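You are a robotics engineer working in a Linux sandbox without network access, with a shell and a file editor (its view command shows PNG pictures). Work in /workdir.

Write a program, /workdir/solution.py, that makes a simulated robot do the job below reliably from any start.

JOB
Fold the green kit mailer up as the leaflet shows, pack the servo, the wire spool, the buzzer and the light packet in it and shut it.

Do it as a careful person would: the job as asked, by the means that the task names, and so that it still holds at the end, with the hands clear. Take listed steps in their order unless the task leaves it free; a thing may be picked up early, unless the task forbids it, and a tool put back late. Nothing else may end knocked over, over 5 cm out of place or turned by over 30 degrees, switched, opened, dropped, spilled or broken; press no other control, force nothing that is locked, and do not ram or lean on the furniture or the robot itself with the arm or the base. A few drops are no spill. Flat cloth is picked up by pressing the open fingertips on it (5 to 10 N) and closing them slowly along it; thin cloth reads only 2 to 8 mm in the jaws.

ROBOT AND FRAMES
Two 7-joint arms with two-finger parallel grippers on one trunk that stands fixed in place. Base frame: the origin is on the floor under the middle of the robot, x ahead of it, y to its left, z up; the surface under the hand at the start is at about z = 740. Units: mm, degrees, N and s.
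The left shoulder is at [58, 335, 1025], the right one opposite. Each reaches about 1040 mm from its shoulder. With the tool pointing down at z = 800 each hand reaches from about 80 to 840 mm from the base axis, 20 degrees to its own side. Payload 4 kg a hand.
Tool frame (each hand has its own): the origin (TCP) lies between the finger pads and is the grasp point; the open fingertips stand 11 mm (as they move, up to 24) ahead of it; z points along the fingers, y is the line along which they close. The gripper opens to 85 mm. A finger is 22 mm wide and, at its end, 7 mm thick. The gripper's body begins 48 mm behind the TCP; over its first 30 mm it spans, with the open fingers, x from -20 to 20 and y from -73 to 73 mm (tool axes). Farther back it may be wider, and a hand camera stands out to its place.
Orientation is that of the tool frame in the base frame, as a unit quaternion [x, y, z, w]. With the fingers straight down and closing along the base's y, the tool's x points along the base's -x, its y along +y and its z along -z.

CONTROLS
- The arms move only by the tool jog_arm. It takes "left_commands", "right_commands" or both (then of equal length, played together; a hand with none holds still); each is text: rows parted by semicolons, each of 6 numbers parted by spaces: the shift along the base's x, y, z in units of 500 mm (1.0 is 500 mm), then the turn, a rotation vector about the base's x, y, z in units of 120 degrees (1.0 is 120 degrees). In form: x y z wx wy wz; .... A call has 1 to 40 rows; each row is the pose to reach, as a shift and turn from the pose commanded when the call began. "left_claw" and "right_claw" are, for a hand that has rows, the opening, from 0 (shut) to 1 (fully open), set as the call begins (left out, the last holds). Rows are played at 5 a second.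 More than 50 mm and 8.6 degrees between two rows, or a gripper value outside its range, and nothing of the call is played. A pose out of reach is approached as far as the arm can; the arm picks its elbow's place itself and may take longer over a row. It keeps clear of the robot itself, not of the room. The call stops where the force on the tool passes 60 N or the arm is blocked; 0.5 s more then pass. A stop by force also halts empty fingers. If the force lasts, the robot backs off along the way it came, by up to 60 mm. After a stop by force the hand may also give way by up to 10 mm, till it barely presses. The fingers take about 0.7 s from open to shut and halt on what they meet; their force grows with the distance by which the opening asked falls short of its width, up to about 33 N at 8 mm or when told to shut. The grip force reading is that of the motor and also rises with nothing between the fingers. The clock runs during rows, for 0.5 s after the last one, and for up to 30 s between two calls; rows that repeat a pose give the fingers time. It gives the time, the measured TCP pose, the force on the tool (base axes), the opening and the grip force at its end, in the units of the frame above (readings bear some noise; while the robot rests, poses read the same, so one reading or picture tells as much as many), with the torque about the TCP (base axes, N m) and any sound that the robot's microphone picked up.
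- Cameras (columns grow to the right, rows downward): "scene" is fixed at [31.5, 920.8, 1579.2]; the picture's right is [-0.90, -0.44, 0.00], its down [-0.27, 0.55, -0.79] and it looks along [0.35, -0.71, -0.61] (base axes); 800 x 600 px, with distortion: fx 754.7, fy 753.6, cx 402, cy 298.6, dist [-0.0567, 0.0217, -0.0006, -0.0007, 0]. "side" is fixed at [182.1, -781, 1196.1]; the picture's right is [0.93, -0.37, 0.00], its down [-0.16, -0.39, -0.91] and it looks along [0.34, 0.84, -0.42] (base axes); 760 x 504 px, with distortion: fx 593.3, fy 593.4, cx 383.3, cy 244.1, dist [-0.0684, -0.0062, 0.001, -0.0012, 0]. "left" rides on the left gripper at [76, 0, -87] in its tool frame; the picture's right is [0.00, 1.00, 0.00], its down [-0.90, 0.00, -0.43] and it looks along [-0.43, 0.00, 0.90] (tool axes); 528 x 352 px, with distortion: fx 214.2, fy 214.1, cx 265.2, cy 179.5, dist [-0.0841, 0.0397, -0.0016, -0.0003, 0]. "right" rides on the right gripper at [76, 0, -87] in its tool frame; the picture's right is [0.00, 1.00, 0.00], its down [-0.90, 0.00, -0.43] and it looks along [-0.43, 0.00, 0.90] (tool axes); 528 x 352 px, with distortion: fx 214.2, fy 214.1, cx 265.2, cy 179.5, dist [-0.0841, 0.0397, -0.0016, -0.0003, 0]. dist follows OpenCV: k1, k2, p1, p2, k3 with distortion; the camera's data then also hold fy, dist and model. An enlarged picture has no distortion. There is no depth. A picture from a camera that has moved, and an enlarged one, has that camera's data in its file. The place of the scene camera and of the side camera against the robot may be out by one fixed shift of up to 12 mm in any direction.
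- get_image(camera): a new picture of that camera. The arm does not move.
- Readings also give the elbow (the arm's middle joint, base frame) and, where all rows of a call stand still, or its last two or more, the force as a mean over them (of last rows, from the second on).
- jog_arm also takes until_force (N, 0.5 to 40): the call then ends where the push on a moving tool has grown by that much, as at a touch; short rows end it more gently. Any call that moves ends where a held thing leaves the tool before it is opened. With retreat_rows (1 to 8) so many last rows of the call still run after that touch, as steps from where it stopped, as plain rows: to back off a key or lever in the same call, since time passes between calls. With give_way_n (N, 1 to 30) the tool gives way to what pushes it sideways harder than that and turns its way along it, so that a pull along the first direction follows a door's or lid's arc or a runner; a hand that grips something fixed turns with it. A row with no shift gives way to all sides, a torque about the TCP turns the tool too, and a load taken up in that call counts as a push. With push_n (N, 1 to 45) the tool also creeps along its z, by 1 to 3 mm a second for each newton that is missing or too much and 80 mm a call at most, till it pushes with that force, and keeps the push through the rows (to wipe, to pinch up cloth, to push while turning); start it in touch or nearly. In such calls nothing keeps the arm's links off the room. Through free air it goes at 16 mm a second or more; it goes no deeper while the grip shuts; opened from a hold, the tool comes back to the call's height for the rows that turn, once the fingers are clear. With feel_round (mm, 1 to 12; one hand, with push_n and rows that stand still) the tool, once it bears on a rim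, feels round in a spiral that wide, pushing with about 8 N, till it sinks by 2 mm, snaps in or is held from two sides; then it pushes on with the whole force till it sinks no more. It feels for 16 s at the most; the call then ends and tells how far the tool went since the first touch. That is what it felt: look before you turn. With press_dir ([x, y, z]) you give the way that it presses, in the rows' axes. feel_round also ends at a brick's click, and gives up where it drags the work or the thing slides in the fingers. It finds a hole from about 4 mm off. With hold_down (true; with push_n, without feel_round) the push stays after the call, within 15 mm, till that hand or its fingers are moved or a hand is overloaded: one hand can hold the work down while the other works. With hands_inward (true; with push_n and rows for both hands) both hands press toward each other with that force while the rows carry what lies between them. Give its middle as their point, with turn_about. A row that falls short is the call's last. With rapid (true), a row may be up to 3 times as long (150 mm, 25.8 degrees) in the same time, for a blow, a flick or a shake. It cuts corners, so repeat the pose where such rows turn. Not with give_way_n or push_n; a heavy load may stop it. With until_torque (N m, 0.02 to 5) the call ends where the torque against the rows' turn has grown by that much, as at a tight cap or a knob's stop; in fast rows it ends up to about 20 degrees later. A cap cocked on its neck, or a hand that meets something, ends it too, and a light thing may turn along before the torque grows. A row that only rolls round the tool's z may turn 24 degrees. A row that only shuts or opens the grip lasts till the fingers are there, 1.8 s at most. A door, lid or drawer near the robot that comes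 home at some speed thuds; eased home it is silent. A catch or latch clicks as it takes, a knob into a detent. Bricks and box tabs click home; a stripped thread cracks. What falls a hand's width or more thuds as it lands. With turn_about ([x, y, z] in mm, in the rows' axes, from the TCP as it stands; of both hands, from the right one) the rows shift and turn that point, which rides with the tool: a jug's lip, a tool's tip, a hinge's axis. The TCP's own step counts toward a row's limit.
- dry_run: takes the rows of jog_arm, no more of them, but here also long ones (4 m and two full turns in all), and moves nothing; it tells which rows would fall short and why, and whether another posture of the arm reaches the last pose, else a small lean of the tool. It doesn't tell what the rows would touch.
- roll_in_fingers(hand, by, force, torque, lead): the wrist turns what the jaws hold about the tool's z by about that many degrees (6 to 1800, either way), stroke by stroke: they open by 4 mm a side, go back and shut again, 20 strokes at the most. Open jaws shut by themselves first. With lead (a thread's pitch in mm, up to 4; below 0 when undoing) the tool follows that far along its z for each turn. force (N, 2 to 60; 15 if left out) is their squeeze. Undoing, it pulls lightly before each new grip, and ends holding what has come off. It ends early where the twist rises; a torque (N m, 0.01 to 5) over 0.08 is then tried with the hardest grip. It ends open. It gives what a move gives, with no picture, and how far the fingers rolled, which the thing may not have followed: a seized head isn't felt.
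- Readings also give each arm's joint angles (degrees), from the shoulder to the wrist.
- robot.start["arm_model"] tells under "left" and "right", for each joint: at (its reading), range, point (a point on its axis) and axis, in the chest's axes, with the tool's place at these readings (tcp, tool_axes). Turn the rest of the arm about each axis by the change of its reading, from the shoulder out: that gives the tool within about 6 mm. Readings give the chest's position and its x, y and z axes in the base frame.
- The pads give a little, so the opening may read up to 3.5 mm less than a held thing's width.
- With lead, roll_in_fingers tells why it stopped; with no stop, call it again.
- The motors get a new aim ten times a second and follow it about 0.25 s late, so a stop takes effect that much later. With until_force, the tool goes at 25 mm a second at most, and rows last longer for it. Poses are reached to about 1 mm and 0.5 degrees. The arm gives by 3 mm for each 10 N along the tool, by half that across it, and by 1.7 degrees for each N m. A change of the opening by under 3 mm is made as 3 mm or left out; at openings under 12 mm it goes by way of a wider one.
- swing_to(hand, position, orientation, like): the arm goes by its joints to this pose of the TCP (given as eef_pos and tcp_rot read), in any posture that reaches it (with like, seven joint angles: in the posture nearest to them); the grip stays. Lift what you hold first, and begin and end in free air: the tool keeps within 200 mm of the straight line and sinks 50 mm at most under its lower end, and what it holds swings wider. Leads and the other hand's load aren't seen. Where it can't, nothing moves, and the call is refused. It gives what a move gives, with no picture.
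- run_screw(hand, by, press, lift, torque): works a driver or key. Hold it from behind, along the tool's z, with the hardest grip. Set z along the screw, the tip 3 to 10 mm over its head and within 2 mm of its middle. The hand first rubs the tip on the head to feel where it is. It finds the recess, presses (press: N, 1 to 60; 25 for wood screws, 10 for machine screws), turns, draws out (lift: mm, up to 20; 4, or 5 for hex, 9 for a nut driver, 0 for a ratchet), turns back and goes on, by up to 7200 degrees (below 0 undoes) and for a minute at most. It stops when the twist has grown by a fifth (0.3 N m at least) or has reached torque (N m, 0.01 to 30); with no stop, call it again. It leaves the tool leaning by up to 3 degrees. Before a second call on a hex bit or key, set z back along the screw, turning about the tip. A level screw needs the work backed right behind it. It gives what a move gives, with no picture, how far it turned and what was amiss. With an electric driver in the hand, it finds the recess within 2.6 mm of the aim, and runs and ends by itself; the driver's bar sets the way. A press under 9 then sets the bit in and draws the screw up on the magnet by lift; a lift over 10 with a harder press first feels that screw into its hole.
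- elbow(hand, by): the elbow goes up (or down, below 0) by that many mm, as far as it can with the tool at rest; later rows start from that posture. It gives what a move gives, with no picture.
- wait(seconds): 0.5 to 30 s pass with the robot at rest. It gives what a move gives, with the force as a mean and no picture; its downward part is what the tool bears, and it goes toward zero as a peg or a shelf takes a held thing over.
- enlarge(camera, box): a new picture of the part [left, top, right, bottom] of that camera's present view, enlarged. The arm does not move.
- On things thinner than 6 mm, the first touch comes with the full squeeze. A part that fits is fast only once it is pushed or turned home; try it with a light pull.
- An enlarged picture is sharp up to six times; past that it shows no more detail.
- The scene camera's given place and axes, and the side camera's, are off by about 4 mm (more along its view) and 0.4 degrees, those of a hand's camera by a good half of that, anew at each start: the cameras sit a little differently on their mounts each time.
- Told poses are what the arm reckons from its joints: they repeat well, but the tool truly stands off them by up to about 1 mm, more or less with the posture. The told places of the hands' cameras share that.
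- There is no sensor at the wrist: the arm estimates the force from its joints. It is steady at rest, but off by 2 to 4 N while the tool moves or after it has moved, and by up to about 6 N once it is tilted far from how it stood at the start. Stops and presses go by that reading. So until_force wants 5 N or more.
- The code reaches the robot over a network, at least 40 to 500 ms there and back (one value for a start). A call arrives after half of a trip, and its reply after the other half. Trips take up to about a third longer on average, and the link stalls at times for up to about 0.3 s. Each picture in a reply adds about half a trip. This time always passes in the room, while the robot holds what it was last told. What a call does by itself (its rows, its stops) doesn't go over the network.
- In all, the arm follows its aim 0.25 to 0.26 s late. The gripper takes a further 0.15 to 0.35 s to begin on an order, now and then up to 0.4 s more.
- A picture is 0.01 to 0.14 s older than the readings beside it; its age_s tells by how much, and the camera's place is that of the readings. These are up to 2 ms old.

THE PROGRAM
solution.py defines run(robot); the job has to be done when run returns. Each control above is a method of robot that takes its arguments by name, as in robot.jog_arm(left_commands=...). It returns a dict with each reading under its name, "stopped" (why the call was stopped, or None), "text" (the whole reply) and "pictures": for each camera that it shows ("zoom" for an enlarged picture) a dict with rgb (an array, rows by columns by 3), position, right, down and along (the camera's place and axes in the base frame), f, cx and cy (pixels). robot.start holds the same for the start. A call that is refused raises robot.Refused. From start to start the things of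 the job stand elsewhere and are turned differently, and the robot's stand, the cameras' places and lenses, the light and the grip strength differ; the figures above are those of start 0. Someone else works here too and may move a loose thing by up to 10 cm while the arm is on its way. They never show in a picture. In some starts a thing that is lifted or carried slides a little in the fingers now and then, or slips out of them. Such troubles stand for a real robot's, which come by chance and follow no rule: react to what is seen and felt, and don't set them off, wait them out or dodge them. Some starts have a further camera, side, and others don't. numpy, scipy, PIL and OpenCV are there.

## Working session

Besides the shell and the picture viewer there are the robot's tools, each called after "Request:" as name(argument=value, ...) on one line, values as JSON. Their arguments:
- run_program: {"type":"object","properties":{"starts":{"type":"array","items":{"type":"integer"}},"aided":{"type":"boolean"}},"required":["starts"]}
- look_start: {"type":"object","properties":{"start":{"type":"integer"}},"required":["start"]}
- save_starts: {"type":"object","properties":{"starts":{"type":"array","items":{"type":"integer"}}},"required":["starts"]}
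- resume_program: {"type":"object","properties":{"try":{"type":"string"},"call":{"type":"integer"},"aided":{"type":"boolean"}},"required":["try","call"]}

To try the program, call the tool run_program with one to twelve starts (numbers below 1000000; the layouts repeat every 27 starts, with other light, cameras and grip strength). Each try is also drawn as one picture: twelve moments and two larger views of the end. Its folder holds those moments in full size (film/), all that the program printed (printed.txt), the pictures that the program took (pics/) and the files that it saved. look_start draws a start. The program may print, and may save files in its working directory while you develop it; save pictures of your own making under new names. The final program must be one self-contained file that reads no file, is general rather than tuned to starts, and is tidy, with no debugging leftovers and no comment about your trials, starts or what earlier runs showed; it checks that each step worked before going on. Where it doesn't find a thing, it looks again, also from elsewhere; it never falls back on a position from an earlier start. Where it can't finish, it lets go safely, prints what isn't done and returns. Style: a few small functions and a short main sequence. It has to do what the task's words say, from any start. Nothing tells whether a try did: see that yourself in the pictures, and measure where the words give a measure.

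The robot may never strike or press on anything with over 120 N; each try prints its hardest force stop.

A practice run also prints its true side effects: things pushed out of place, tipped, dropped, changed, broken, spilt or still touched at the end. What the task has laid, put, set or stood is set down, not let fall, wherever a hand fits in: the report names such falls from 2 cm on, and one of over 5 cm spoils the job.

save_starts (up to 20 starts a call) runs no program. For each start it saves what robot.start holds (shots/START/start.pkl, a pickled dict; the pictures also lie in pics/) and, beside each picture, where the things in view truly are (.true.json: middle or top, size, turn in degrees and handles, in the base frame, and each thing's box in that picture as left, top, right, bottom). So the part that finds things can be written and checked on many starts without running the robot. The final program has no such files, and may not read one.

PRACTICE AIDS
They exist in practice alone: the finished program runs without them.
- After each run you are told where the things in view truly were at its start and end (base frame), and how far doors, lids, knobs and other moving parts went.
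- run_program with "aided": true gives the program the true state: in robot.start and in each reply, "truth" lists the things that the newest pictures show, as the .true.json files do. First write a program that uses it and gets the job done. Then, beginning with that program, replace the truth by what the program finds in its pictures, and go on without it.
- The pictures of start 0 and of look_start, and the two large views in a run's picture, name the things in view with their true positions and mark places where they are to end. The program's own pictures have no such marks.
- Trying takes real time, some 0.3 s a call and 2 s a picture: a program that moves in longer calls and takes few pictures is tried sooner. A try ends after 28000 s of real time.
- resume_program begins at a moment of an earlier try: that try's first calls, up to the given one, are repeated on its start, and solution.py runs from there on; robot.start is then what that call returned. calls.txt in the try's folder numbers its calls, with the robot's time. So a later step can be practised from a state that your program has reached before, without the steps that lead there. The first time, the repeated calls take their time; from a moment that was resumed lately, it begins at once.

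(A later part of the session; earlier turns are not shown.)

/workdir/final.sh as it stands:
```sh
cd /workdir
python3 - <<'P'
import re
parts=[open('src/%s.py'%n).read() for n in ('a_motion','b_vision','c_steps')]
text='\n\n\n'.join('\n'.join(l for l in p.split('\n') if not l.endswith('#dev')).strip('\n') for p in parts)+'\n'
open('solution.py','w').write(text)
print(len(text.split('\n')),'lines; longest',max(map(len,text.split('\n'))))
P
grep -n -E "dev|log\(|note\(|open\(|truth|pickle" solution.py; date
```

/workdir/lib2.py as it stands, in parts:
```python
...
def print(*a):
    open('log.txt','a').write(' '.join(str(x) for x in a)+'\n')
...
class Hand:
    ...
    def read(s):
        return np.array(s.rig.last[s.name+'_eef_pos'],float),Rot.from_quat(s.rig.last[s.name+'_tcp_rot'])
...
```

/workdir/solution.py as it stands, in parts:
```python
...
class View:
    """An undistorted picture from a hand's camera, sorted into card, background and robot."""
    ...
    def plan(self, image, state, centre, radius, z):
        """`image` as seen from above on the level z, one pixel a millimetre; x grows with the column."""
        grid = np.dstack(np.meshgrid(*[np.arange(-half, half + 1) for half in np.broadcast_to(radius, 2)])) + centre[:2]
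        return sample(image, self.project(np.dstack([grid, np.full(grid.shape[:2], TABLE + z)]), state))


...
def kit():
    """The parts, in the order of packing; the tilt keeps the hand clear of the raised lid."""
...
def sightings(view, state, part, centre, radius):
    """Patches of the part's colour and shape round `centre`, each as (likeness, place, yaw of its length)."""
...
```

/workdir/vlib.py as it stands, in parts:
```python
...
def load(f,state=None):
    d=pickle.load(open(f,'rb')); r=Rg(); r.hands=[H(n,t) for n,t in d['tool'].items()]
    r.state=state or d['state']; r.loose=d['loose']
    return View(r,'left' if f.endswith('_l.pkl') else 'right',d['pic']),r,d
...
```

```bash
cd /workdir && cat src/b_vision.py; cat src/dev.py
```

```text
# ---------------------------------------------------------------- the mailer's shape

def cut_panels():
    """Each panel's parent, the middle of its crease, and its outline (u, v) in the flat blank."""
    def mirrored(*half):
        return [*half, *[(u, -v) for u, v in half[::-1]]]

    def across(*half):
        return [(u, v) for v, u in mirrored(*half)]

    ear = [(60, 95), (60, 143.5), (64, 147), (101.5, 147), (115.5, 122), (118, 95)]
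    wing = [(123, 87), (124, 97), (135.5, 115.5), (154, 131), (168.5, 140), (204, 140), (222.5, 87)]
    panels = {
        'floor': (None, (1, 0), mirrored((-HINGE, 98.3), (HINGE, 98.3))),
        'front': ('floor', (-HINGE, 0), mirrored((-HINGE, 95), (-120, 95), (-120, 11), (-114, 9), (-109.5, 3))),
        'back': ('floor', (HINGE, 0), mirrored((HINGE, 95), (119.5, 95))),
        'lid': ('back', (119.5, 0), mirrored((119.5, 87), (229.2, 87))),
        'flap': ('lid', (229.2, 0), mirrored((229.2, 82), (263, 82), (274.5, 79), (282.5, 71), (285.3, 59.5))),
    }
    for name, side in ('left_', 1), ('right_', -1):
        for part, parent, crease, outline in (
                ('front_ear', 'front', 95, [(-u, v) for u, v in ear]),
                ('back_ear', 'back', 95, ear),
                ('wing', 'lid', 87, wing),
                ('outer_wall', 'floor', 98.3, across((98.3, 58), (161.3, 58))),
                ('wall_top', name + 'outer_wall', 161.3, across((161.3, 54), (168.2, 54))),
                ('inner_wall', name + 'wall_top', 168.2, across((168.2, 54), (228.5, 50.5)))):
            panels[name + part] = parent, (0, side * crease), [(u, side * v) for u, v in outline]
    return panels


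PANELS = cut_panels()
PLACE = 'x', 'y', 'yaw'
MOUNTS = [(name, k) for name in ('left', 'right') for k in range(6)]     # shift and turn of each hand's camera


def folded(state):
    """The turn and shift that take each panel from the flat blank to its place in the base frame."""
    def rotation(axis, degrees):
        return cv2.Rodrigues(axis * np.radians(degrees))[0]

    frames = {'floor': (rotation(UP, state['yaw']), vec(state['x'], state['y'], TABLE))}
    for name, (parent, (u, v), _) in PANELS.items():
        if parent:
            crease, bend = vec(u, v, CARD / 2), rotation(np.sign(vec(v, -u, 0)), state[name])
            turn, shift = frames[parent]
            frames[name] = turn @ bend, shift + turn @ (crease - bend @ crease)
    return frames


def corners(state):
    """Each panel's outline in the base frame, on its outer and on its inner face."""
    return {name: np.array([[(u, v, z) for u, v in PANELS[name][2]] for z in (0, CARD)]) @ turn.T + shift
            for name, (turn, shift) in folded(state).items()}


# ---------------------------------------------------------------- pictures

class View:
    """An undistorted picture from a hand's camera, sorted into card, background and robot."""

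    def __init__(self, rig, name, picture):
        self.name, self.origin = name, vec(*picture['position'])
        self.axes = np.array([picture['right'], picture['down'], picture['along']])
        self.lens = np.array([[picture['f'], 0, picture['cx']], [0, picture['fy'], picture['cy']], [0, 0, 1]])
        self.rgb = cv2.undistort(picture['rgb'], self.lens, vec(*picture['dist'])).astype(np.float32)
        red, green, blue = self.channels = cv2.GaussianBlur(self.rgb, (0, 0), 0.7).transpose(2, 0, 1)
        self.white = np.percentile(green, 90)
        self.robot = self.covered(rig) & (np.ptp(self.channels, axis=0) < 0.15 * self.white)
        self.robot |= cv2.dilate(np.pad(self.rgb[1:-1, 1:-1].max(2) == 0, 1, constant_values=1) * 1.0, None) > 0
        self.card = (green > 1.2 * np.maximum(red, blue) + 3) & ~self.robot
        self.ground = ~self.card & ~self.robot & (blue > 0.3 * self.white) & (blue > 0.55 * red)

    def project(self, points, state):
        """Pixels of points in the base frame, with the camera's mounting error taken from `state`."""
        error = vec(*[state[self.name, k] for k in range(6)])
        axes = cv2.Rodrigues(np.radians(error[3:]))[0] @ self.axes
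        seen = ((points - self.origin) @ axes.T + error[:3]) @ self.lens.T
        return seen[..., :2] / np.maximum(seen[..., 2:], 20)

    def covered(self, rig):
        """Where the fingers and the other arm may show."""
        mask = np.zeros(self.rgb.shape[:2], np.uint8)
        for hand in rig.hands:
            place, turn = hand.measured()
            for x, y, back, radius in finger_balls(hand.gap()) + WRIST_BALLS * (hand.name != self.name):
                centre = place + turn.apply([x, y, TIP - back])
                depth = (centre - self.origin) @ self.axes[2]
                if depth > radius * 1.5:
                    pixel = self.project(centre, rig.state).astype(int)
                    cv2.circle(mask, pixel.tolist(), int(self.lens[0, 0] * radius / depth) + 3, 1, -1)
        return mask > 0

    def draw(self, state, scale=1):
        """The mailer's silhouette as this camera would see it."""
        mask = np.zeros([int(size * scale) for size in self.card.shape], np.uint8)
        for faces in corners(state).values():
            faces = ((self.project(faces, state) + 0.5) * scale - 0.5) * 16
            rims = np.stack([*faces, *np.roll(faces[::-1], 1, 1)], 1) if scale > 1 else []
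            for polygon in (*faces, *rims):
                cv2.fillPoly(mask, [polygon.round().astype(np.int32)], 1, shift=4)
        return mask > 0

    def agreement(self, state):
        """Pixels of the silhouette that show card, less those that show background."""
        mask = self.draw(state)
        return np.count_nonzero(mask & self.card) - np.count_nonzero(mask & self.ground)

    def edges(self, state, reach):
        """Match the silhouette's edge to the picture's, within `reach` pixels.

        Returns which of the `edge_points` were matched, their outward normals, the pixels found, and how many
        points were in sight.
        """
        ends = self.project(edge_points(state), state)
        pixels, normals = ends[:, 0], (ends[:, 1] - ends[:, 0]) @ [[0, 1], [-1, 0]]
        normals /= np.linalg.norm(normals, axis=1, keepdims=True) + 1e-9
        mask = self.draw(state, 4)
        normals[sample(mask, (pixels + normals + 0.5) * 4 - 0.5) > 0.5] *= -1
        beyond = sample(mask, (pixels[:, None] + normals[:, None] * vec(0.4, 1.5, 3, -1)[:, None] + 0.5) * 4 - 0.5)
        which = np.flatnonzero((beyond[:, :3].max(1) < 0.5) & (beyond[:, 3] > 0.5)
                               & (sample(self.robot, pixels + normals * 2) < 0.5))
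        if not len(which):
            return which, normals[which], pixels[which], 0
        pixels, normals, steps = pixels[which], normals[which], np.arange(-reach, reach + 0.1, 0.25)

        def profile(image, shift):
            return sample(image, pixels[:, None] + normals[:, None] * (steps + shift)[:, None])

        blue = self.rgb[..., 2]
        rise = (profile(blue, 1) + profile(blue, 0.5) - profile(blue, -0.5) - profile(blue, -1)) / self.white
        rise *= (np.maximum(profile(self.card, -2), profile(self.card, -4)) > 0.5) & (profile(self.ground, 2) > 0.5)
        best = np.argmax(rise * (1 - 0.3 * abs(steps) / reach * (reach > 3)), 1)
        good = (rise[np.arange(len(best)), best] > 0.12) & (abs(steps[best]) < reach)
        return which[good], normals[good], (pixels + normals * steps[best, None])[good], len(which)

    def plan(self, image, state, centre, radius, z):
        """`image` as seen from above on the level z, one pixel a millimetre; x grows with the column."""
        grid = np.dstack(np.meshgrid(*[np.arange(-half, half + 1) for half in np.broadcast_to(radius, 2)])) + centre[:2]
        return sample(image, self.project(np.dstack([grid, np.full(grid.shape[:2], TABLE + z)]), state))


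def sample(image, pixels):
    grid = pixels.astype(np.float32).reshape(len(pixels), -1, 2)
    values = cv2.remap(image.astype(np.float32), grid, None, cv2.INTER_LINEAR, borderMode=cv2.BORDER_REPLICATE)
    return values.reshape(pixels.shape[:-1] + image.shape[2:])


def flat_edge_points():
    points = {}
    for name, (_, _, outline) in PANELS.items():
        points[name] = np.array([
            [np.r_[a + (b - a) * part, z] for part in (middle, middle + 0.01)]
            for a, b in zip(np.array(outline), np.roll(outline, 1, 0)) for z in (0, CARD)
            for count in [np.ceil(np.linalg.norm(b - a) / 6)] for middle in (np.arange(count) + 0.5) / count])
    return points


EDGES = flat_edge_points()


def edge_points(state):
    """Points all along the panels' edges in the base frame, each with a neighbour that gives the edge's way."""
    return np.concatenate([EDGES[name] @ turn.T + shift for name, (turn, shift) in folded(state).items()])


# ---------------------------------------------------------------- fitting the mailer to pictures

def search(views, state, keys, steps):
    """Coarse fit: vary one number at a time for the best cover of the green in the views."""
    start = state
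    for step in steps:
        for key in keys:
            def merit(trial):
                return sum(view.agreement(trial) for view in views) - 1.5 * abs(trial[key] - start[key])

            state = max(({**state, key: state[key] + k * step} for k in range(-4, 5)), key=merit)
    return state


def refine(views, state, spread):
    """Fine fit of the numbers named in `spread`, each expected within that much of its present value.

    Returns the new state, and the share of its outline that the views bear out.
    """
    keys, prior = list(spread), 1 / vec(*spread.values()) ** 2
    start = vec(*[state[key] for key in keys])
    values = start.copy()
    for reach in 12, 8, 6, 4, 3, 2, 2:
        state = {**state, **dict(zip(keys, values))}
        matches = [view.edges(state, reach) for view in views]

        def misses(trial):
            points = edge_points(trial)[:, 0]
            return np.concatenate([((view.project(points[which], trial) - found) * normals).sum(1)
                                   for view, (which, normals, found, _) in zip(views, matches)])

        miss = misses(state)
        slopes = np.array([(misses({**state, key: state[key] + 0.05}) - miss) / 0.05 for key in keys])
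        change = np.zeros(len(keys))
        for _ in range(5):
            weighted = slopes / (1 + ((miss + change @ slopes) / (reach / 4)) ** 2)
            change = np.linalg.solve(weighted @ slopes.T + np.diag(prior), prior * (start - values) - weighted @ miss)
        values += change
    return {**state, **dict(zip(keys, values))}, np.sum(abs(miss) < 1.2) / max(60, sum(m[3] for m in matches))


# ---------------------------------------------------------------- finding the parts

class Part:
    """A thing to pack. It is gripped across its length and ends at `target` (u, v) with that length along v.

    colour(r, g, b) is high on it; pattern(x, y) tells where its top has that colour, `sides` how much its sides have.
    """

    def __init__(self, name, size, target, tilt, colour, pattern, sides):
        self.name, self.target, self.tilt = name, target, tilt
        self.colour, self.pattern, self.sides = colour, pattern, sides
        self.length, self.width, self.height = size
        self.round = self.length == self.width
        self.place, self.yaw = None, 0


def servo_pattern(x, y):
    body, ears = (abs(x) < 20) & (abs(y + 3.5) < 18), (abs(x) < 27) & (abs(y - 5.5) < 1.5)
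    return (body | ears) & ~((abs(x) < 15) & (abs(y + 10.5) < 8))


def blackness(*channels):
    _, middle, strongest = np.sort(channels, 0)
    return -np.minimum(0.8, np.maximum(strongest, 4 * (strongest / (middle + 0.01) - 1.1)))


def kit():
    """The parts, in the order of packing; the tilt keeps the hand clear of the raised lid."""
    return [
        Part('servo', (54, 43, 19), (27, -31), -17, lambda r, g, b: b - np.maximum(r, g), servo_pattern, 0.8),
        Part('wire spool', (48, 48, 20), (26, 29), -17, lambda r, g, b: np.maximum(0, r - g - abs(g - b)),
             lambda x, y: np.hypot(x, y) < 22.5, 0.1),
        Part('buzzer', (42, 42, 17), (-25, 37), -4, blackness, lambda x, y: np.hypot(x, y) < 21, 1),
        Part('light packet', (70, 45, 18), (-25, -27), -4, lambda r, g, b: np.minimum(r, g) - b,
             lambda x, y: (abs(x) < 35) & (abs(y) < 22.5), 0.7),
    ]


def hull(points, size):
    return cv2.fillPoly(np.zeros(size, np.float32), [cv2.convexHull(points.round().astype(np.int32))], 1)


def match(part, patch, slant):
    """Best likeness (0 to 1) of the part to a patch in which its foot shows shifted by `slant`, with offset and yaw."""
    y, x = np.mgrid[-48:49, -48:49]
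    best = 0, vec(0, 0), 0
    for yaw in range(0, 1 if part.round else 360, 3):
        top = part.pattern(x * cos(yaw) + y * sin(yaw), y * cos(yaw) - x * sin(yaw))
        points = np.argwhere(top)[:, ::-1]
        whole = hull(np.r_[points, points + slant], top.shape)
        model = cv2.GaussianBlur(top + part.sides * (whole - hull(points, top.shape)), (0, 0), 1.5)
        window = cv2.dilate(whole, np.ones((13, 13)))
        likeness = 2 * cv2.matchTemplate(patch, model, cv2.TM_CCORR)
        likeness /= (model ** 2).sum() + cv2.matchTemplate(patch ** 2, window, cv2.TM_CCORR)
        _, peak, _, at = cv2.minMaxLoc(likeness)
        if peak > best[0]:
            best = peak, vec(*at) - len(likeness) // 2, yaw
    return best


def sightings(view, state, part, centre, radius):
    """Patches of the part's colour and shape round `centre`, each as (likeness, place, yaw of its length)."""
    colour, z = part.colour(*view.channels / view.white), part.height
    colour[view.robot] = np.median(colour)
    above = view.plan(colour, state, centre, radius, z)
    disc = cv2.getStructuringElement(cv2.MORPH_ELLIPSE, (11, 11))      # closes the lettering
    blobs = cv2.GaussianBlur(above, (0, 0), 10) - cv2.GaussianBlur(above, (0, 0), 30)
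    for spot in np.argwhere((blobs > 0.06) & (blobs == cv2.dilate(blobs, np.ones((41, 41)))))[:, ::-1]:
        middle = spot + centre[:2] - radius
        patch = cv2.morphologyEx(view.plan(colour, state, middle, 66, z), cv2.MORPH_CLOSE, disc)
        low, high = np.median(patch), np.percentile(patch[46:-46, 46:-46], 75)
        if high - low > 0.15:
            slant = (view.origin[:2] - middle) * part.height / (view.origin[2] - TABLE)
            likeness, offset, yaw = match(part, np.clip((patch - low) / (high - low), 0, 1).astype(np.float32), slant)
            yield likeness, vec(*(middle + offset), TABLE), yaw


# ---------------------------------------------------------------- looking

def look(hand):
    rig = hand.rig
    reply = rig.robot.get_image(camera=hand.name)
    keep(rig, hand.name, reply)  #dev
    return View(rig, hand.name, reply['pictures'][hand.name])


def fit(rig, views, mounts=(), least=0.4):
    """Bring the mailer's place and folds, and any camera `mounts`, into line with the views."""
    loose = [panel for panel in PANELS if panel in rig.loose]
    spread = {'x': 8, 'y': 8, 'yaw': 3, **dict.fromkeys(loose, 4), **{key: 3 if key[1] < 3 else 0.4 for key in mounts}}

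    def searched(state, keys, steps):
        return refine(views, search(views, state, keys, steps), spread)

    best = refine(views, rig.state, spread)
    best = max(best, searched(best[0], loose, (20, 8, 4)), key=lambda found: found[1])
    for turn in 0, -30, 30:
        if best[1] < 0.6:
            moved, _ = searched({**rig.state, 'yaw': rig.state['yaw'] + turn}, PLACE, (24, 12, 6, 3))
            best = max(best, searched(moved, loose, (20, 8, 4)), key=lambda found: found[1])
    compare(rig, *best)  #dev
    if best[1] < least:
        raise Failed('the mailer is not seen')
    rig.state = best[0]


def see(*hands):
    """Look at the mailer, and work in its frame as it now lies."""
    rig = hands[0].rig
    fit(rig, [look(hand) for hand in hands])
    rig.place = vec(*[rig.state[key] for key in PLACE])


def spot(rig, views, part, centre, radius, trust=0.06):
    """Look for a part within `radius` of `centre`; where it was expected, its likeness may fall short by `trust`."""
    def merit(seen):
        return seen[0] + trust * (part.place is not None and np.linalg.norm(seen[1] - part.place) < 15)

    found = [seen for view in views for seen in sightings(view, rig.state, part, centre, radius)]
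    compare_part(part, *max(found, key=merit, default=(0, None, None)))  #dev
    found = [seen for seen in found if merit(seen) > 0.9]
    if found:
        _, part.place, part.yaw = max(found, key=merit)
    return bool(found)


def table_edge(rig, views):
    """How far out the table begins: at the last step in brightness that runs right across the views."""
    strips = [view.plan(view.channels[2] / view.white, rig.state, vec(250, view.origin[1]), (130, 220), 0)
              for view in views]
    steps = abs(np.diff(cv2.GaussianBlur(np.percentile(np.vstack(strips), 85, 0), (0, 0), 2).ravel()))
    return 118 + max(np.flatnonzero(steps > 0.4 * steps.max() + 0.005), default=0)
import pickle, time, sys
def log(*a): open('log.txt','a').write(' '.join(str(x) for x in a)+'\n')
def trace(rig, rows, stopped):
    f=sys._getframe(2)
    while f.f_code.co_name=='go': f=f.f_back
    extra=[l for l in rig.reply['text'].split('\n') if not l.startswith(('left_','right_','chest','time_s')) and 'joints allow' not in l and 'stops so far' not in l and l.strip()]
    big=any(np.linalg.norm(h.give())>3 and h.force()<4 for h in rows)
    log('!' if extra or big else '.','%.0f'%rig.reply['time_s'],f.f_code.co_name,*['%s %s F%s e%s g%.0f j%s'%(h.name[0],' '.join('%.1f'%x if i<3 else '%.0f'%x for i,x in enumerate(h.pose(True))),
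        np.round(rig.turn.inv().apply(h.reading('force'))*[1,h.side,1]).astype(int),np.round(h.give(),1),h.gap(),np.round(h.reading('joint angles')).astype(int)) for h in rows],*[e[:200] for e in extra])
ABB={'FW':'front','BW':'back','L':'lid','TF':'flap',**{s+a:n+p for s,n in (('L','left_'),('R','right_')) for a,p in (('FE','front_ear'),('BE','back_ear'),('LW','wing'),('OW','outer_wall'),('WT','wall_top'),('IW','inner_wall'))}}
FRESH={}; NOW=[0]; CALLS=[0]
def truth(reply):
    fresh={}
    for t in reply.get('truth') or []:
        n=t['name']
        if n=='green kit mailer': fresh['box']=t
        elif n.startswith('green') and 'now' in t: fresh[''.join(w[0] for w in n.split()[3:]).upper()]=t['now']
        elif n in ('servo','wire spool','buzzer','light packet'): fresh[n]=t
    return fresh
def note(rig, name=''):
    f=truth(rig.reply); o=[]
    for k,t in f.items():
        if k=='box': o.insert(0,'box %d %d yaw %d'%(*t['centre'][:2],t['yaw']+90)+(' tilt %d'%t['tilt'] if t['tilt'] else ''))
        elif k in ABB:
            if abs(t)>2: o.append('%s %.0f'%(k,t))
        elif k==name or abs(rig.to_box(t['centre'])[1])<120: o.append('%s(%d %d %d)'%(k[:3],*rig.to_box(t['centre'])))
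    if o: log('T','%.0f'%rig.reply['time_s'],name,':','; '.join(o))
COUNT=[0]
def keep(rig, name, reply, key=None):
    COUNT[0]+=1; p=dict(reply['pictures'][key or name]); fresh=truth(reply)
    if rig.reply['time_s']-NOW[0]>0.1: FRESH.clear()
    FRESH.update(fresh); NOW[0]=rig.reply['time_s']
    f=sys._getframe(1); names=[]
    while f: names.append(f.f_code.co_name); f=f.f_back
    step=names[names.index('attempt')-1] if 'attempt' in names else 'x'
    n='s%03d_%s_%s'%(COUNT[0],step,name[0])
    cv2.imwrite(n+'.jpg',p['rgb'][:,:,::-1])
    if not key: pickle.dump(dict(pic=p,truth=fresh,state=dict(rig.state),loose=set(rig.loose),tool={h.name:(h.measured()[0],h.measured()[1].as_matrix(),h.gap()) for h in rig.hands}),open(n+'.pkl','wb'))
def compare(rig, st, share):
    b=FRESH.get('box'); o='s%03d q%.2f (%.1f %.1f %.1f)'%(COUNT[0],share,st['x'],st['y'],st['yaw'])
    if b: o+=' err(%.1f %.1f %.1f)'%(st['x']-b['centre'][0],st['y']-b['centre'][1],st['yaw']-b['yaw']-90)
    o+=''.join(' %s%.0f'%(k,st[n])+('[%.0f]'%FRESH[k] if k in FRESH and abs(FRESH[k]-st[n])>3 else '') for k,n in ABB.items() if n in rig.loose)
    if sys._getframe(2).f_code.co_name=='calibrate': o+=' mounts '+str(np.round([st[k] for k in MOUNTS],2))
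    log('V','%.0f'%NOW[0],o)
def compare_part(part, likeness, place, yaw):
    t=FRESH.get(part.name); o='s%03d %s %.2f'%(COUNT[0],part.name[:3],likeness)
    if likeness:
        o+=' (%.0f %.0f %d)'%(*place[:2],yaw)
        if t: o+=' err%s'%np.round(place[:2]-t['centre'][:2],1)+('' if part.round else ' %d'%((yaw-t['yaw']+90)%180-90))
    log('P','%.0f'%NOW[0],o)
CAMS={}
def peek(rig, name='peek'):
    cam='side' if 'side' in CAMS else 'scene'
    if cam not in CAMS: return
    p=CAMS[cam]
    d=rig.to_base(vec(0,0,70))-p['position']; z=d@p['along']; u=p['cx']+p['f']*(d@p['right'])/z; v=p['cy']+p['f']*(d@p['down'])/z; w=190*p['f']/z; H,W=p['rgb'].shape[:2]
    box=[int(max(0,u-w)),int(max(0,v-w*H/W)),int(min(W,u+w)),int(min(H,v+w*H/W))]
    if box[2]-box[0]>30 and box[3]-box[1]>30: keep(rig,name,rig.robot.enlarge(camera=cam,box=box),'zoom')
class Counted:
    def __init__(s,r): s.r=r; s.Refused=r.Refused; s.start=r.start
    def __getattr__(s,n):
        def call(**k):
            CALLS[0]+=1; return getattr(s.r,n)(**k)
        return call
def begin(rig):
    CAMS.update(rig.robot.start.get('pictures') or {}); rig.robot=Counted(rig.robot)
def checkpoint(rig, what):
    log('S','%.0f'%rig.reply['time_s'],'call',CALLS[0],what)
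    pickle.dump(dict(state=rig.state,loose=rig.loose,place=rig.place,holder=rig.holder and rig.holder.name,clicks=[h.clicks for h in rig.hands],parts=[(p.place,p.yaw) for p in rig.parts],
        hands=[(h.aim[0],h.aim[1].as_quat(),h.yaw) for h in rig.hands],cams={k:{**{a:p[a] for a in ('position','right','down','along','f','cx','cy')},'rgb':p['rgb'].shape} for k,p in CAMS.items()}),open('c%03d.ck'%CALLS[0],'wb'))
def select(rig, steps): return steps
```

```bash
cd /workdir && ls runs | tr '\n' ' ' | cut -c1-2500; echo; df -h . | tail -1; ls runs/*/s*_pack_*.pkl | wc -l; ls *.py *.sh | tr '\n' ' '; cat fake3.py | head -40
```

```text
003_start0 004_start0 005_start0 006_start0 007_start0 008_start0 009_start0 010_start0 011_start0 012_start0 013_start0 014_start0 015_start0 016_start24 017_start24 018_start24 019_start24 020_start24 021_start24 022_start24 023_start24 024_start24 025_start24 026_start24 027_start24 028_start24 029_start24 030_start24 031_start24 032_start24 033_start24 034_start24 035_start24 036_start24 037_start24 038_start0 038_start2 038_start21 038_start24 038_start4 038_start7 039_start24 040_start0 040_start13 040_start24 040_start7 041_start0 042_start0 042_start13 042_start24 042_start7 043_start0 043_start1 043_start23 043_start7 044_start0 044_start1 044_start23 044_start7 045_start7 046_start1 046_start11 046_start13 046_start7 047_start11 048_start1 048_start11 048_start13 048_start7 049_start13 049_start30 049_start33 049_start36 049_start37 049_start42 049_start43 049_start52 050_start29 050_start31 050_start32 050_start33 050_start35 050_start36 050_start38 050_start39 050_start41 050_start42 050_start44 050_start45 051_start108 051_start109 051_start112 051_start115 051_start120 051_start127 051_start128 051_start129 051_start130 051_start131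 051_start132 051_start134 052_start10004 052_start1001 052_start11004 052_start12004 052_start2028 052_start3029 052_start4056 052_start5003 052_start6030 052_start7030 052_start8003 052_start9004 053_start5003 054_start5003 055_start5003 056_start5003 057_start5003 058_start5003 

/dev/vda        252G  5.2G   76G   7% /
417
b.sh build.sh cams7.py ed.py ends.py exp.py fake.py fake2.py fake3.py final.sh gshape.py items.py jl.py last.sh lg.sh lib0.py lib1.py lib2.py m2.py mont.py ortho.py solution.py steps.py steps_a.py steps_b.py t1.py t10.py t2.py t3.py t4.py t5.py t6.py t7.py t8.py t9.py t_truth.py tk.sh tl.sh vlib.py x_drop.py x_first.py x_miss.py x_peek.py x_res.py x_set.py x_tuck.py import sys,os,numpy as np,cv2,json,glob
from fake import Fake,R
os.system('rm -rf /tmp/fk; mkdir /tmp/fk'); os.chdir('/tmp/fk'); sys.path.insert(0,'/workdir'); import solution as S
class F(Fake):
    def __init__(s,n):
        super().__init__(n); s.T={t['name']:t for t in s.start['truth']}; s.st['truth']=[]; s.held={}; s.first=True
        s.P={p.name:[np.array(s.T[p.name]['centre'][:2]),s.T[p.name]['yaw'],p] for p in S.kit()}
    def jog_arm(s,**k):
        super().jog_arm(**k)
        for h in ('left','right'):
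            Rm=R.from_quat(s.st[h+'_tcp_rot']); tip=s.st[h+'_eef_pos']+Rm.apply([0,0,20])
            if h+'_claw' in k:
                s.held.pop(h,None)
                for n,(c,y,p) in s.P.items():
                    if np.linalg.norm(c-tip[:2])<12 and tip[2]<760 and k[h+'_claw']*85<p.length: s.held[h]=n; s.st[h+'_finger_gap']=p.length
            if h in s.held:
                y=Rm.apply([0,1,0]); s.P[s.held[h]][:2]=tip[:2],np.degrees(np.arctan2(y[1],y[0]))
        return dict(s.st)
    def get_image(s,camera):
        rig=RIG[0]; Rm=R.from_quat(s.st[camera+'_tcp_rot']); p=dict(s.start['pictures'][camera],dist=np.zeros(5))
        p.update(position=s.st[camera+'_eef_pos']+Rm.apply([76,0,-87]),right=Rm.apply([0,1,0]),down=Rm.apply([-.9027,0,-.4303]),along=Rm.apply([-.4303,0,.9027]),rgb=np.full((352,528,3),170,'u1'))
        v=S.View(rig,camera,p); st={**rig.state,**dict.fromkeys(S.MOUNTS,0)}
        if not s.slid(): b=s.T['green kit mailer']; st.update(x=b['centre'][0],y=b['centre'][1],yaw=b['yaw']+90)
        im=np.full((352*4,528*4,3),170,'u1'); im[v.draw(st,4)]=(40,90,55)
        for n,(c,yaw,q) in s.P.items():
            y,x=np.mgrid[-40:40:.25,-40:40:.25]; m=q.pattern(x,y); X=np.c_[x[m]*S.cos(yaw)-y[m]*S.sin(yaw)+c[0],x[m]*S.sin(yaw)+y[m]*S.cos(yaw)+c[1],x[m]*0+740+q.height]
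            u=((v.project(X,st)+.5)*4).astype(int); u=u[(u>0).all(1)&(u<[2110,1406]).all(1)]
            for d in (0,1):
              for e in (0,1): im[u[:,1]+d,u[:,0]+e]={'servo':(40,70,165),'wire spool':(200,35,30),'buzzer':(35,35,35),'light packet':(200,165,40)}[n]
        p['rgb']=cv2.resize(im,(528,352),interpolation=cv2.INTER_AREA); s.calls+=1
        return dict(s.st,pictures={camera:p})
    def slid(s): return RIG[0].state['y']==0 and s.calls>6 or getattr(s,'sl',0)
RIG=[]; b=S.find_all
S.find_all=lambda rig:(RIG.append(rig),b(rig))[1]
sl=S.slide
def slide(rig,*a): f.sl=1; return sl(rig,*a)
S.slide=slide
f=F(int(sys.argv[1])); S.run(f); print(f.st['time_s'],f.calls)
```

```bash
cd /workdir && ./final.sh >/dev/null; cat > t11.py <<'P'
import glob,pickle,numpy as np,sys
import solution as S
from scipy.spatial.transform import Rotation as R
class H:
    def __init__(s,n,t): s.name=n; s.t=t
    def measured(s): return s.t[0],R.from_matrix(s.t[1])
    def gap(s): return s.t[2]
class G: pass
pos={};neg={}
for f in sorted(glob.glob('runs/0[45]*/s*_pack_*.pkl')):
    d=pickle.load(open(f,'rb')); name='left' if f.endswith('l.pkl') else 'right'
    if 'tool' not in d or ('left',0) not in d['state']: continue
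    rig=G(); rig.state=d['state']; rig.hands=[H(n,t) for n,t in d['tool'].items()]
    c=np.array([rig.state['x'],rig.state['y'],0])
    if np.linalg.norm(np.array(d['pic']['position'][:2])-c[:2])>70: continue
    v=S.View(rig,name,d['pic'])
    for p in S.kit():
        t=d['truth'].get(p.name); inside=t and np.all(abs(np.array(t['centre'][:2])-c[:2])<[57,95])
        for l,pl,y in S.sightings(v,rig.state,p,c,80):
            ok=inside and np.linalg.norm(pl[:2]-t['centre'][:2])<15
            (pos if ok else neg).setdefault(p.name,[]).append((round(l,2),f[5:20],np.round(pl[:2]-c[:2]).tolist()))
for n in pos: print(n,len(pos[n]),sorted(pos[n])[:3],'\n  neg',len(neg.get(n,[])),sorted(neg.get(n,[]))[-4:])
P
time python3 t11.py
```

```text
servo 101 [(0.93, '049_start52/s06', [27.0, -41.0]), (0.93, '058_start5003/s', [32.0, -60.0]), (0.94, '048_start7/s055', [27.0, -35.0])] 
  neg 0 []
wire spool 76 [(0.95, '050_start38/s05', [24.0, 27.0]), (0.95, '050_start38/s05', [25.0, 35.0]), (0.96, '050_start35/s06', [27.0, 28.0])] 
  neg 0 []
buzzer 47 [(0.84, '050_start45/s05', [-22.0, 43.0]), (0.88, '049_start52/s06', [-23.0, 43.0]), (0.88, '050_start45/s05', [-22.0, 41.0])] 
  neg 128 [(0.86, '053_start5003/s', [-48.0, -49.0]), (0.87, '050_start36/s07', [-48.0, -45.0]), (0.88, '050_start39/s05', [66.0, -70.0]), (0.89, '058_start5003/s', [44.0, 70.0])]
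light packet 40 [(0.95, '049_start30/s06', [-24.0, -23.0]), (0.95, '049_start43/s06', [-22.0, -26.0]), (0.95, '050_start29/s06', [-25.0, -24.0])] 
  neg 0 []
real	1m5.555s
user	1m4.956s
sys	0m0.555s
```

```bash
cd /workdir && cat > t12.py <<'P'
import glob,pickle,numpy as np,sys,cv2,os
import solution as S
from scipy.spatial.transform import Rotation as R
class H:
    def __init__(s,n,t): s.name=n; s.t=t
    def measured(s): return s.t[0],R.from_matrix(s.t[1])
    def gap(s): return s.t[2]
class G: pass
def load(inbox=True):
    for f in sorted(glob.glob('runs/0[45]*/s*_pack_*.pkl')):
        d=pickle.load(open(f,'rb')); name='left' if f.endswith('l.pkl') else 'right'
        if 'tool' not in d or ('left',0) not in d['state']: continue
        rig=G(); rig.state=d['state']; rig.hands=[H(n,t) for n,t in d['tool'].items()]
        c=np.array([rig.state['x'],rig.state['y'],0])
        if np.linalg.norm(np.array(d['pic']['position'][:2])-c[:2])>70: continue
        yield f,d,rig,c,S.View(rig,name,d['pic'])
if __name__=='__main__':
  pos=[];neg=[];p=S.kit()[2]
  for f,d,rig,c,v in load():
    t=d['truth'].get(p.name); inside=t and np.all(abs(np.array(t['centre'][:2])-c[:2])<[57,95])
    for l,pl,y in S.sightings(v,rig.state,p,c,80):
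        ok=inside and np.linalg.norm(pl[:2]-t['centre'][:2])<15
        col=p.colour(*v.channels/v.white)
        im=np.hstack([np.clip(v.plan(v.rgb,rig.state,pl,66,17)*200/v.white,0,255),np.dstack([v.plan(col,rig.state,pl,66,17)*-318]*3)]).astype('u1')
        (pos if ok else neg).append((round(l,2),f[5:24],im))
  pos.sort(key=lambda x:x[0]); neg.sort(key=lambda x:-x[0])
  print([x[:2] for x in pos[:6]]); print([x[:2] for x in neg[:6]]); print(np.percentile([x[0] for x in pos],[10,50,90]))
  rows=[np.hstack([x[2] for x in L]) for L in (pos[:3],pos[3:6],neg[:3],neg[3:6])]
  cv2.imwrite('pics/m.png',cv2.resize(np.vstack(rows)[:,:,::-1],None,fx=1.3,fy=1.3))
P
python3 t12.py
```

```text
[(0.84, '050_start45/s056_pa'), (0.88, '049_start52/s065_pa'), (0.88, '050_start45/s052_pa'), (0.91, '050_start33/s061_pa'), (0.91, '050_start33/s065_pa'), (0.92, '049_start30/s066_pa')]
[(0.89, '058_start5003/s010_'), (0.88, '050_start39/s054_pa'), (0.87, '050_start36/s074_pa'), (0.86, '048_start7/s063_pac'), (0.86, '049_start33/s059_pa'), (0.86, '049_start43/s063_pa')]
[0.916 0.94  0.95 ]
```

View /workdir/pics/m.png

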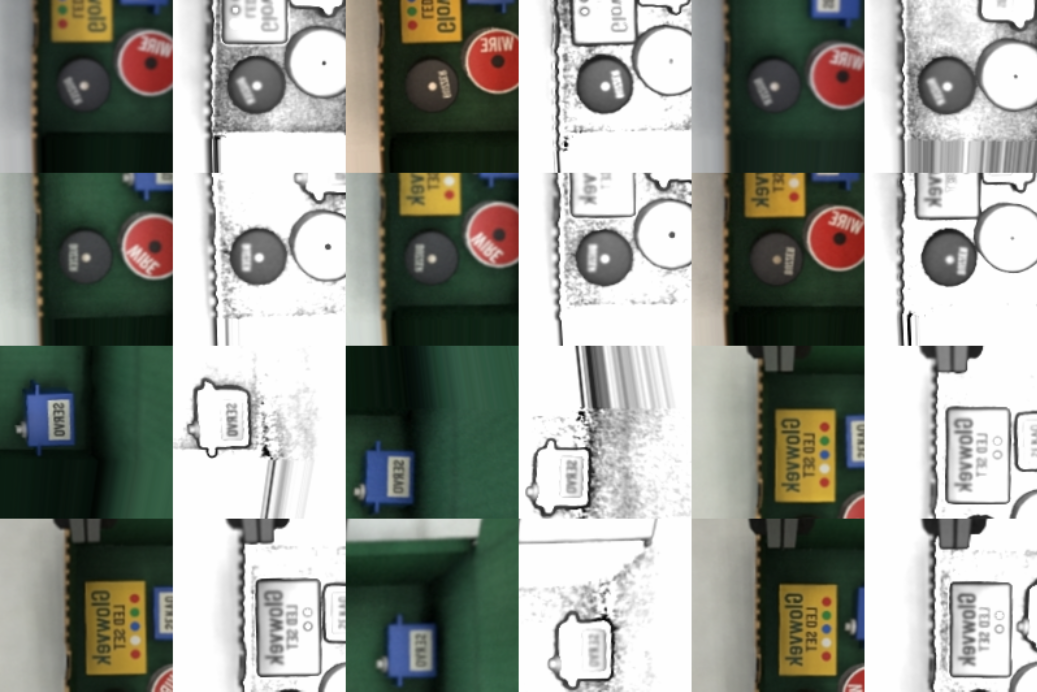

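```bash
cd /workdir && cat > t13.py <<'P'
import pickle,numpy as np,sys,cv2,glob
import solution as S
from t12 import H,G
def b0(*c):
    _, m, s = np.sort(c, 0); return -np.minimum(0.8, np.maximum(s, 4 * (s / (m + 0.01) - 1.1)))
def b1(*c):
    w, m, s = np.sort(c, 0); return -np.minimum(0.8, np.maximum(s, 1.5 * (s / (w + 0.01) - 1.2)))
def b2(r,g,b):
    return -np.minimum(0.8, np.maximum(np.maximum(r,np.maximum(g,b)), 3 * (g / (np.sqrt(r*b) + 0.01) - 1.05)))
def b3(r,g,b):
    _, m, s = np.sort((r,g,b), 0); return -np.minimum(0.8, np.max([s, 4 * (s / (m + 0.01) - 1.1), 2*(g/(r+0.01)-1.15)],0))
F=[b0,b1,b2,b3]
res={(k,w,o):[] for k in range(len(F)) for w in 'io' for o in 'pn'}
p=S.kit()[2]
files=sorted(glob.glob('runs/0[45]*/s*_pack_*.pkl'))+sorted(glob.glob('runs/0[45]*/s*_make_room_*.pkl'))
for f in files:
    d=pickle.load(open(f,'rb')); name='left' if f.endswith('l.pkl') else 'right'
    if 'tool' not in d or ('left',0) not in d['state']: continue
    rig=G(); rig.state=d['state']; rig.hands=[H(n,t) for n,t in d['tool'].items()]
    c=np.array([rig.state['x'],rig.state['y'],0]); pos=np.array(d['pic']['position']); t=d['truth'].get(p.name)
    inb=np.linalg.norm(pos[:2]-c[:2])<70
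    if not inb:
        if not t or np.linalg.norm(pos[:2]-t['centre'][:2])>130 or np.all(abs(np.array(t['centre'][:2])-c[:2])<[57,95]): continue
        c=np.array([*t['centre'][:2],0])
    v=S.View(rig,name,d['pic'])
    for k,fn in enumerate(F):
        p.colour=fn
        for l,pl,y in S.sightings(v,rig.state,p,c,80 if inb else 130):
            ok=t and np.linalg.norm(pl[:2]-t['centre'][:2])<15
            res[k,'i' if inb else 'o','p' if ok else 'n'].append((round(l,2),round(float(np.linalg.norm(pl[:2]-t['centre'][:2])),1) if ok else 0))
for (k,w,o),L in res.items():
    l=sorted(x[0] for x in L)
    print(k,w,o,len(L),l[:6] if o=='p' else l[-6:],np.median(l) if l else '',np.round(np.percentile([x[1] for x in L],[50,100]),1) if o=='p' else '')
P
time python3 t13.py
```

```text
0 i p 47 [0.84, 0.88, 0.88, 0.91, 0.91, 0.92] 0.94 [1.6 3.7]
0 i n 128 [0.86, 0.86, 0.86, 0.87, 0.88, 0.89] 0.745 
0 o p 109 [0.93, 0.94, 0.94, 0.94, 0.94, 0.96] 0.99 [1.  2.8]
0 o n 52 [0.87, 0.87, 0.89, 0.89, 0.89, 0.89] 0.78 
1 i p 37 [0.82, 0.83, 0.83, 0.83, 0.84, 0.84] 0.87 [ 2.2 14.9]
1 i n 338 [0.88, 0.88, 0.88, 0.88, 0.89, 0.89] 0.8 
1 o p 109 [0.93, 0.93, 0.94, 0.94, 0.95, 0.96] 0.99 [1.  2.8]
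1 o n 91 [0.86, 0.87, 0.87, 0.87, 0.88, 0.88] 0.83 
2 i p 47 [0.93, 0.94, 0.94, 0.94, 0.94, 0.94] 0.95 [1.8 3.2]
2 i n 135 [0.9, 0.9, 0.9, 0.9, 0.9, 0.9] 0.78 
2 o p 109 [0.92, 0.94, 0.94, 0.94, 0.94, 0.96] 0.99 [1.  2.8]
2 o n 41 [0.85, 0.86, 0.86, 0.86, 0.87, 0.87] 0.82 
3 i p 47 [0.88, 0.92, 0.92, 0.92, 0.92, 0.92] 0.94 [1.6 2.6]
3 i n 45 [0.85, 0.86, 0.86, 0.86, 0.86, 0.88] 0.71 
3 o p 109 [0.93, 0.94, 0.94, 0.94, 0.94, 0.96] 0.99 [1.  2.8]
3 o n 51 [0.87, 0.87, 0.89, 0.89, 0.89, 0.89] 0.78 
real	0m33.716s
user	0m32.354s
sys	0m1.783s
```

```bash
cd /workdir && python3 - <<'P'
s=open('t13.py').read()
s=s.replace("F=[b0,b1,b2,b3]","""def b4(r,g,b):
    _, m, s = np.sort((r,g,b), 0); return -np.minimum(0.8, np.max([s, 4 * (s / (m + 0.01) - 1.1), 3 * (g / (np.sqrt(r*b) + 0.01) - 1.05)],0))
def b5(r,g,b):
    _, m, s = np.sort((r,g,b), 0); return -np.minimum(0.8, np.max([s, 4 * (s / (m + 0.01) - 1.1), 4 * (2*g / (r+b + 0.01) - 1.1)],0))
F=[b3,b4,b5]
import inspect
exec(inspect.getsource(S.sightings).replace('TABLE), yaw','TABLE), (high-low,high)'),S.__dict__)""")
s=s.replace("if ok else 0))","if ok else 0,round(float(y[0]),2),round(float(y[1]),2)))")
s+="""
    if o=='p': print('     contrast',sorted(x[2] for x in L)[:5],'high',sorted(x[3] for x in L)[:5])
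    else: print('     contrast',sorted(x[2] for x in L if x[0]>0.78)[-8:],'high',sorted(x[3] for x in L if x[0]>0.78)[-5:], [x for x in sorted(L) if x[2]>0.28][-4:])
"""
open('t14.py','w').write(s)
P
python3 t14.py
```

```text
0 i p 47 [0.88, 0.92, 0.92, 0.92, 0.92, 0.92] 0.94 [1.6 2.6]
     contrast [0.33, 0.35, 0.45, 0.47, 0.47] high [-0.47, -0.45, -0.33, -0.32, -0.32]
0 i n 45 [0.85, 0.86, 0.86, 0.86, 0.86, 0.88] 0.71 
     contrast [0.49, 0.5, 0.5, 0.52, 0.53, 0.55, 0.56, 0.61] high [-0.28, -0.27, -0.25, -0.23, -0.19] [(0.86, 0, 0.5, -0.3), (0.86, 0, 0.55, -0.25), (0.86, 0, 0.56, -0.23), (0.88, 0, 0.49, -0.31)]
0 o p 109 [0.93, 0.94, 0.94, 0.94, 0.94, 0.96] 0.99 [1.  2.8]
     contrast [0.43, 0.46, 0.46, 0.48, 0.49] high [-0.34, -0.34, -0.34, -0.32, -0.31]
0 o n 51 [0.87, 0.87, 0.89, 0.89, 0.89, 0.89] 0.78 
     contrast [0.29, 0.3, 0.3, 0.3, 0.31, 0.33, 0.33, 0.34] high [-0.44, -0.44, -0.43, -0.42, -0.42] [(0.85, 0, 0.3, -0.49), (0.86, 0, 0.29, -0.51), (0.86, 0, 0.3, -0.42), (0.87, 0, 0.34, -0.44)]
1 i p 47 [0.93, 0.94, 0.94, 0.94, 0.94, 0.94] 0.95 [1.8 3.2]
     contrast [0.32, 0.33, 0.47, 0.48, 0.48] high [-0.48, -0.47, -0.33, -0.32, -0.32]
1 i n 25 [0.66, 0.66, 0.66, 0.66, 0.66, 0.67] 0.64 
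     contrast [] high [] [(0.64, 0, 0.35, -0.45), (0.64, 0, 0.38, -0.42), (0.66, 0, 0.3, -0.5), (0.66, 0, 0.31, -0.49)]
1 o p 109 [0.92, 0.94, 0.94, 0.94, 0.94, 0.96] 0.99 [1.  2.8]
     contrast [0.43, 0.46, 0.46, 0.48, 0.49] high [-0.34, -0.34, -0.34, -0.32, -0.31]
1 o n 38 [0.86, 0.86, 0.86, 0.87, 0.87, 0.87] 0.8049999999999999 
     contrast [0.29, 0.3, 0.3, 0.3, 0.31, 0.33, 0.33, 0.34] high [-0.44, -0.44, -0.43, -0.42, -0.42] [(0.85, 0, 0.3, -0.49), (0.86, 0, 0.29, -0.51), (0.86, 0, 0.3, -0.42), (0.87, 0, 0.34, -0.44)]
2 i p 47 [0.93, 0.93, 0.94, 0.94, 0.94, 0.94] 0.95 [1.9 3.2]
     contrast [0.32, 0.33, 0.47, 0.48, 0.48] high [-0.48, -0.47, -0.33, -0.32, -0.32]
2 i n 28 [0.67, 0.67, 0.68, 0.78, 0.86, 0.87] 0.645 
     contrast [0.28, 0.33] high [-0.52, -0.47] [(0.65, 0, 0.31, -0.49), (0.66, 0, 0.31, -0.49), (0.78, 0, 0.3, -0.5), (0.87, 0, 0.33, -0.47)]
2 o p 109 [0.92, 0.94, 0.94, 0.94, 0.94, 0.96] 0.99 [1.  2.8]
     contrast [0.43, 0.46, 0.46, 0.48, 0.49] high [-0.34, -0.34, -0.34, -0.32, -0.31]
2 o n 40 [0.86, 0.86, 0.86, 0.87, 0.87, 0.87] 0.8 
     contrast [0.29, 0.3, 0.3, 0.3, 0.31, 0.33, 0.33, 0.34] high [-0.44, -0.44, -0.43, -0.42, -0.42] [(0.85, 0, 0.3, -0.49), (0.86, 0, 0.29, -0.51), (0.86, 0, 0.3, -0.42), (0.87, 0, 0.34, -0.44)]
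```

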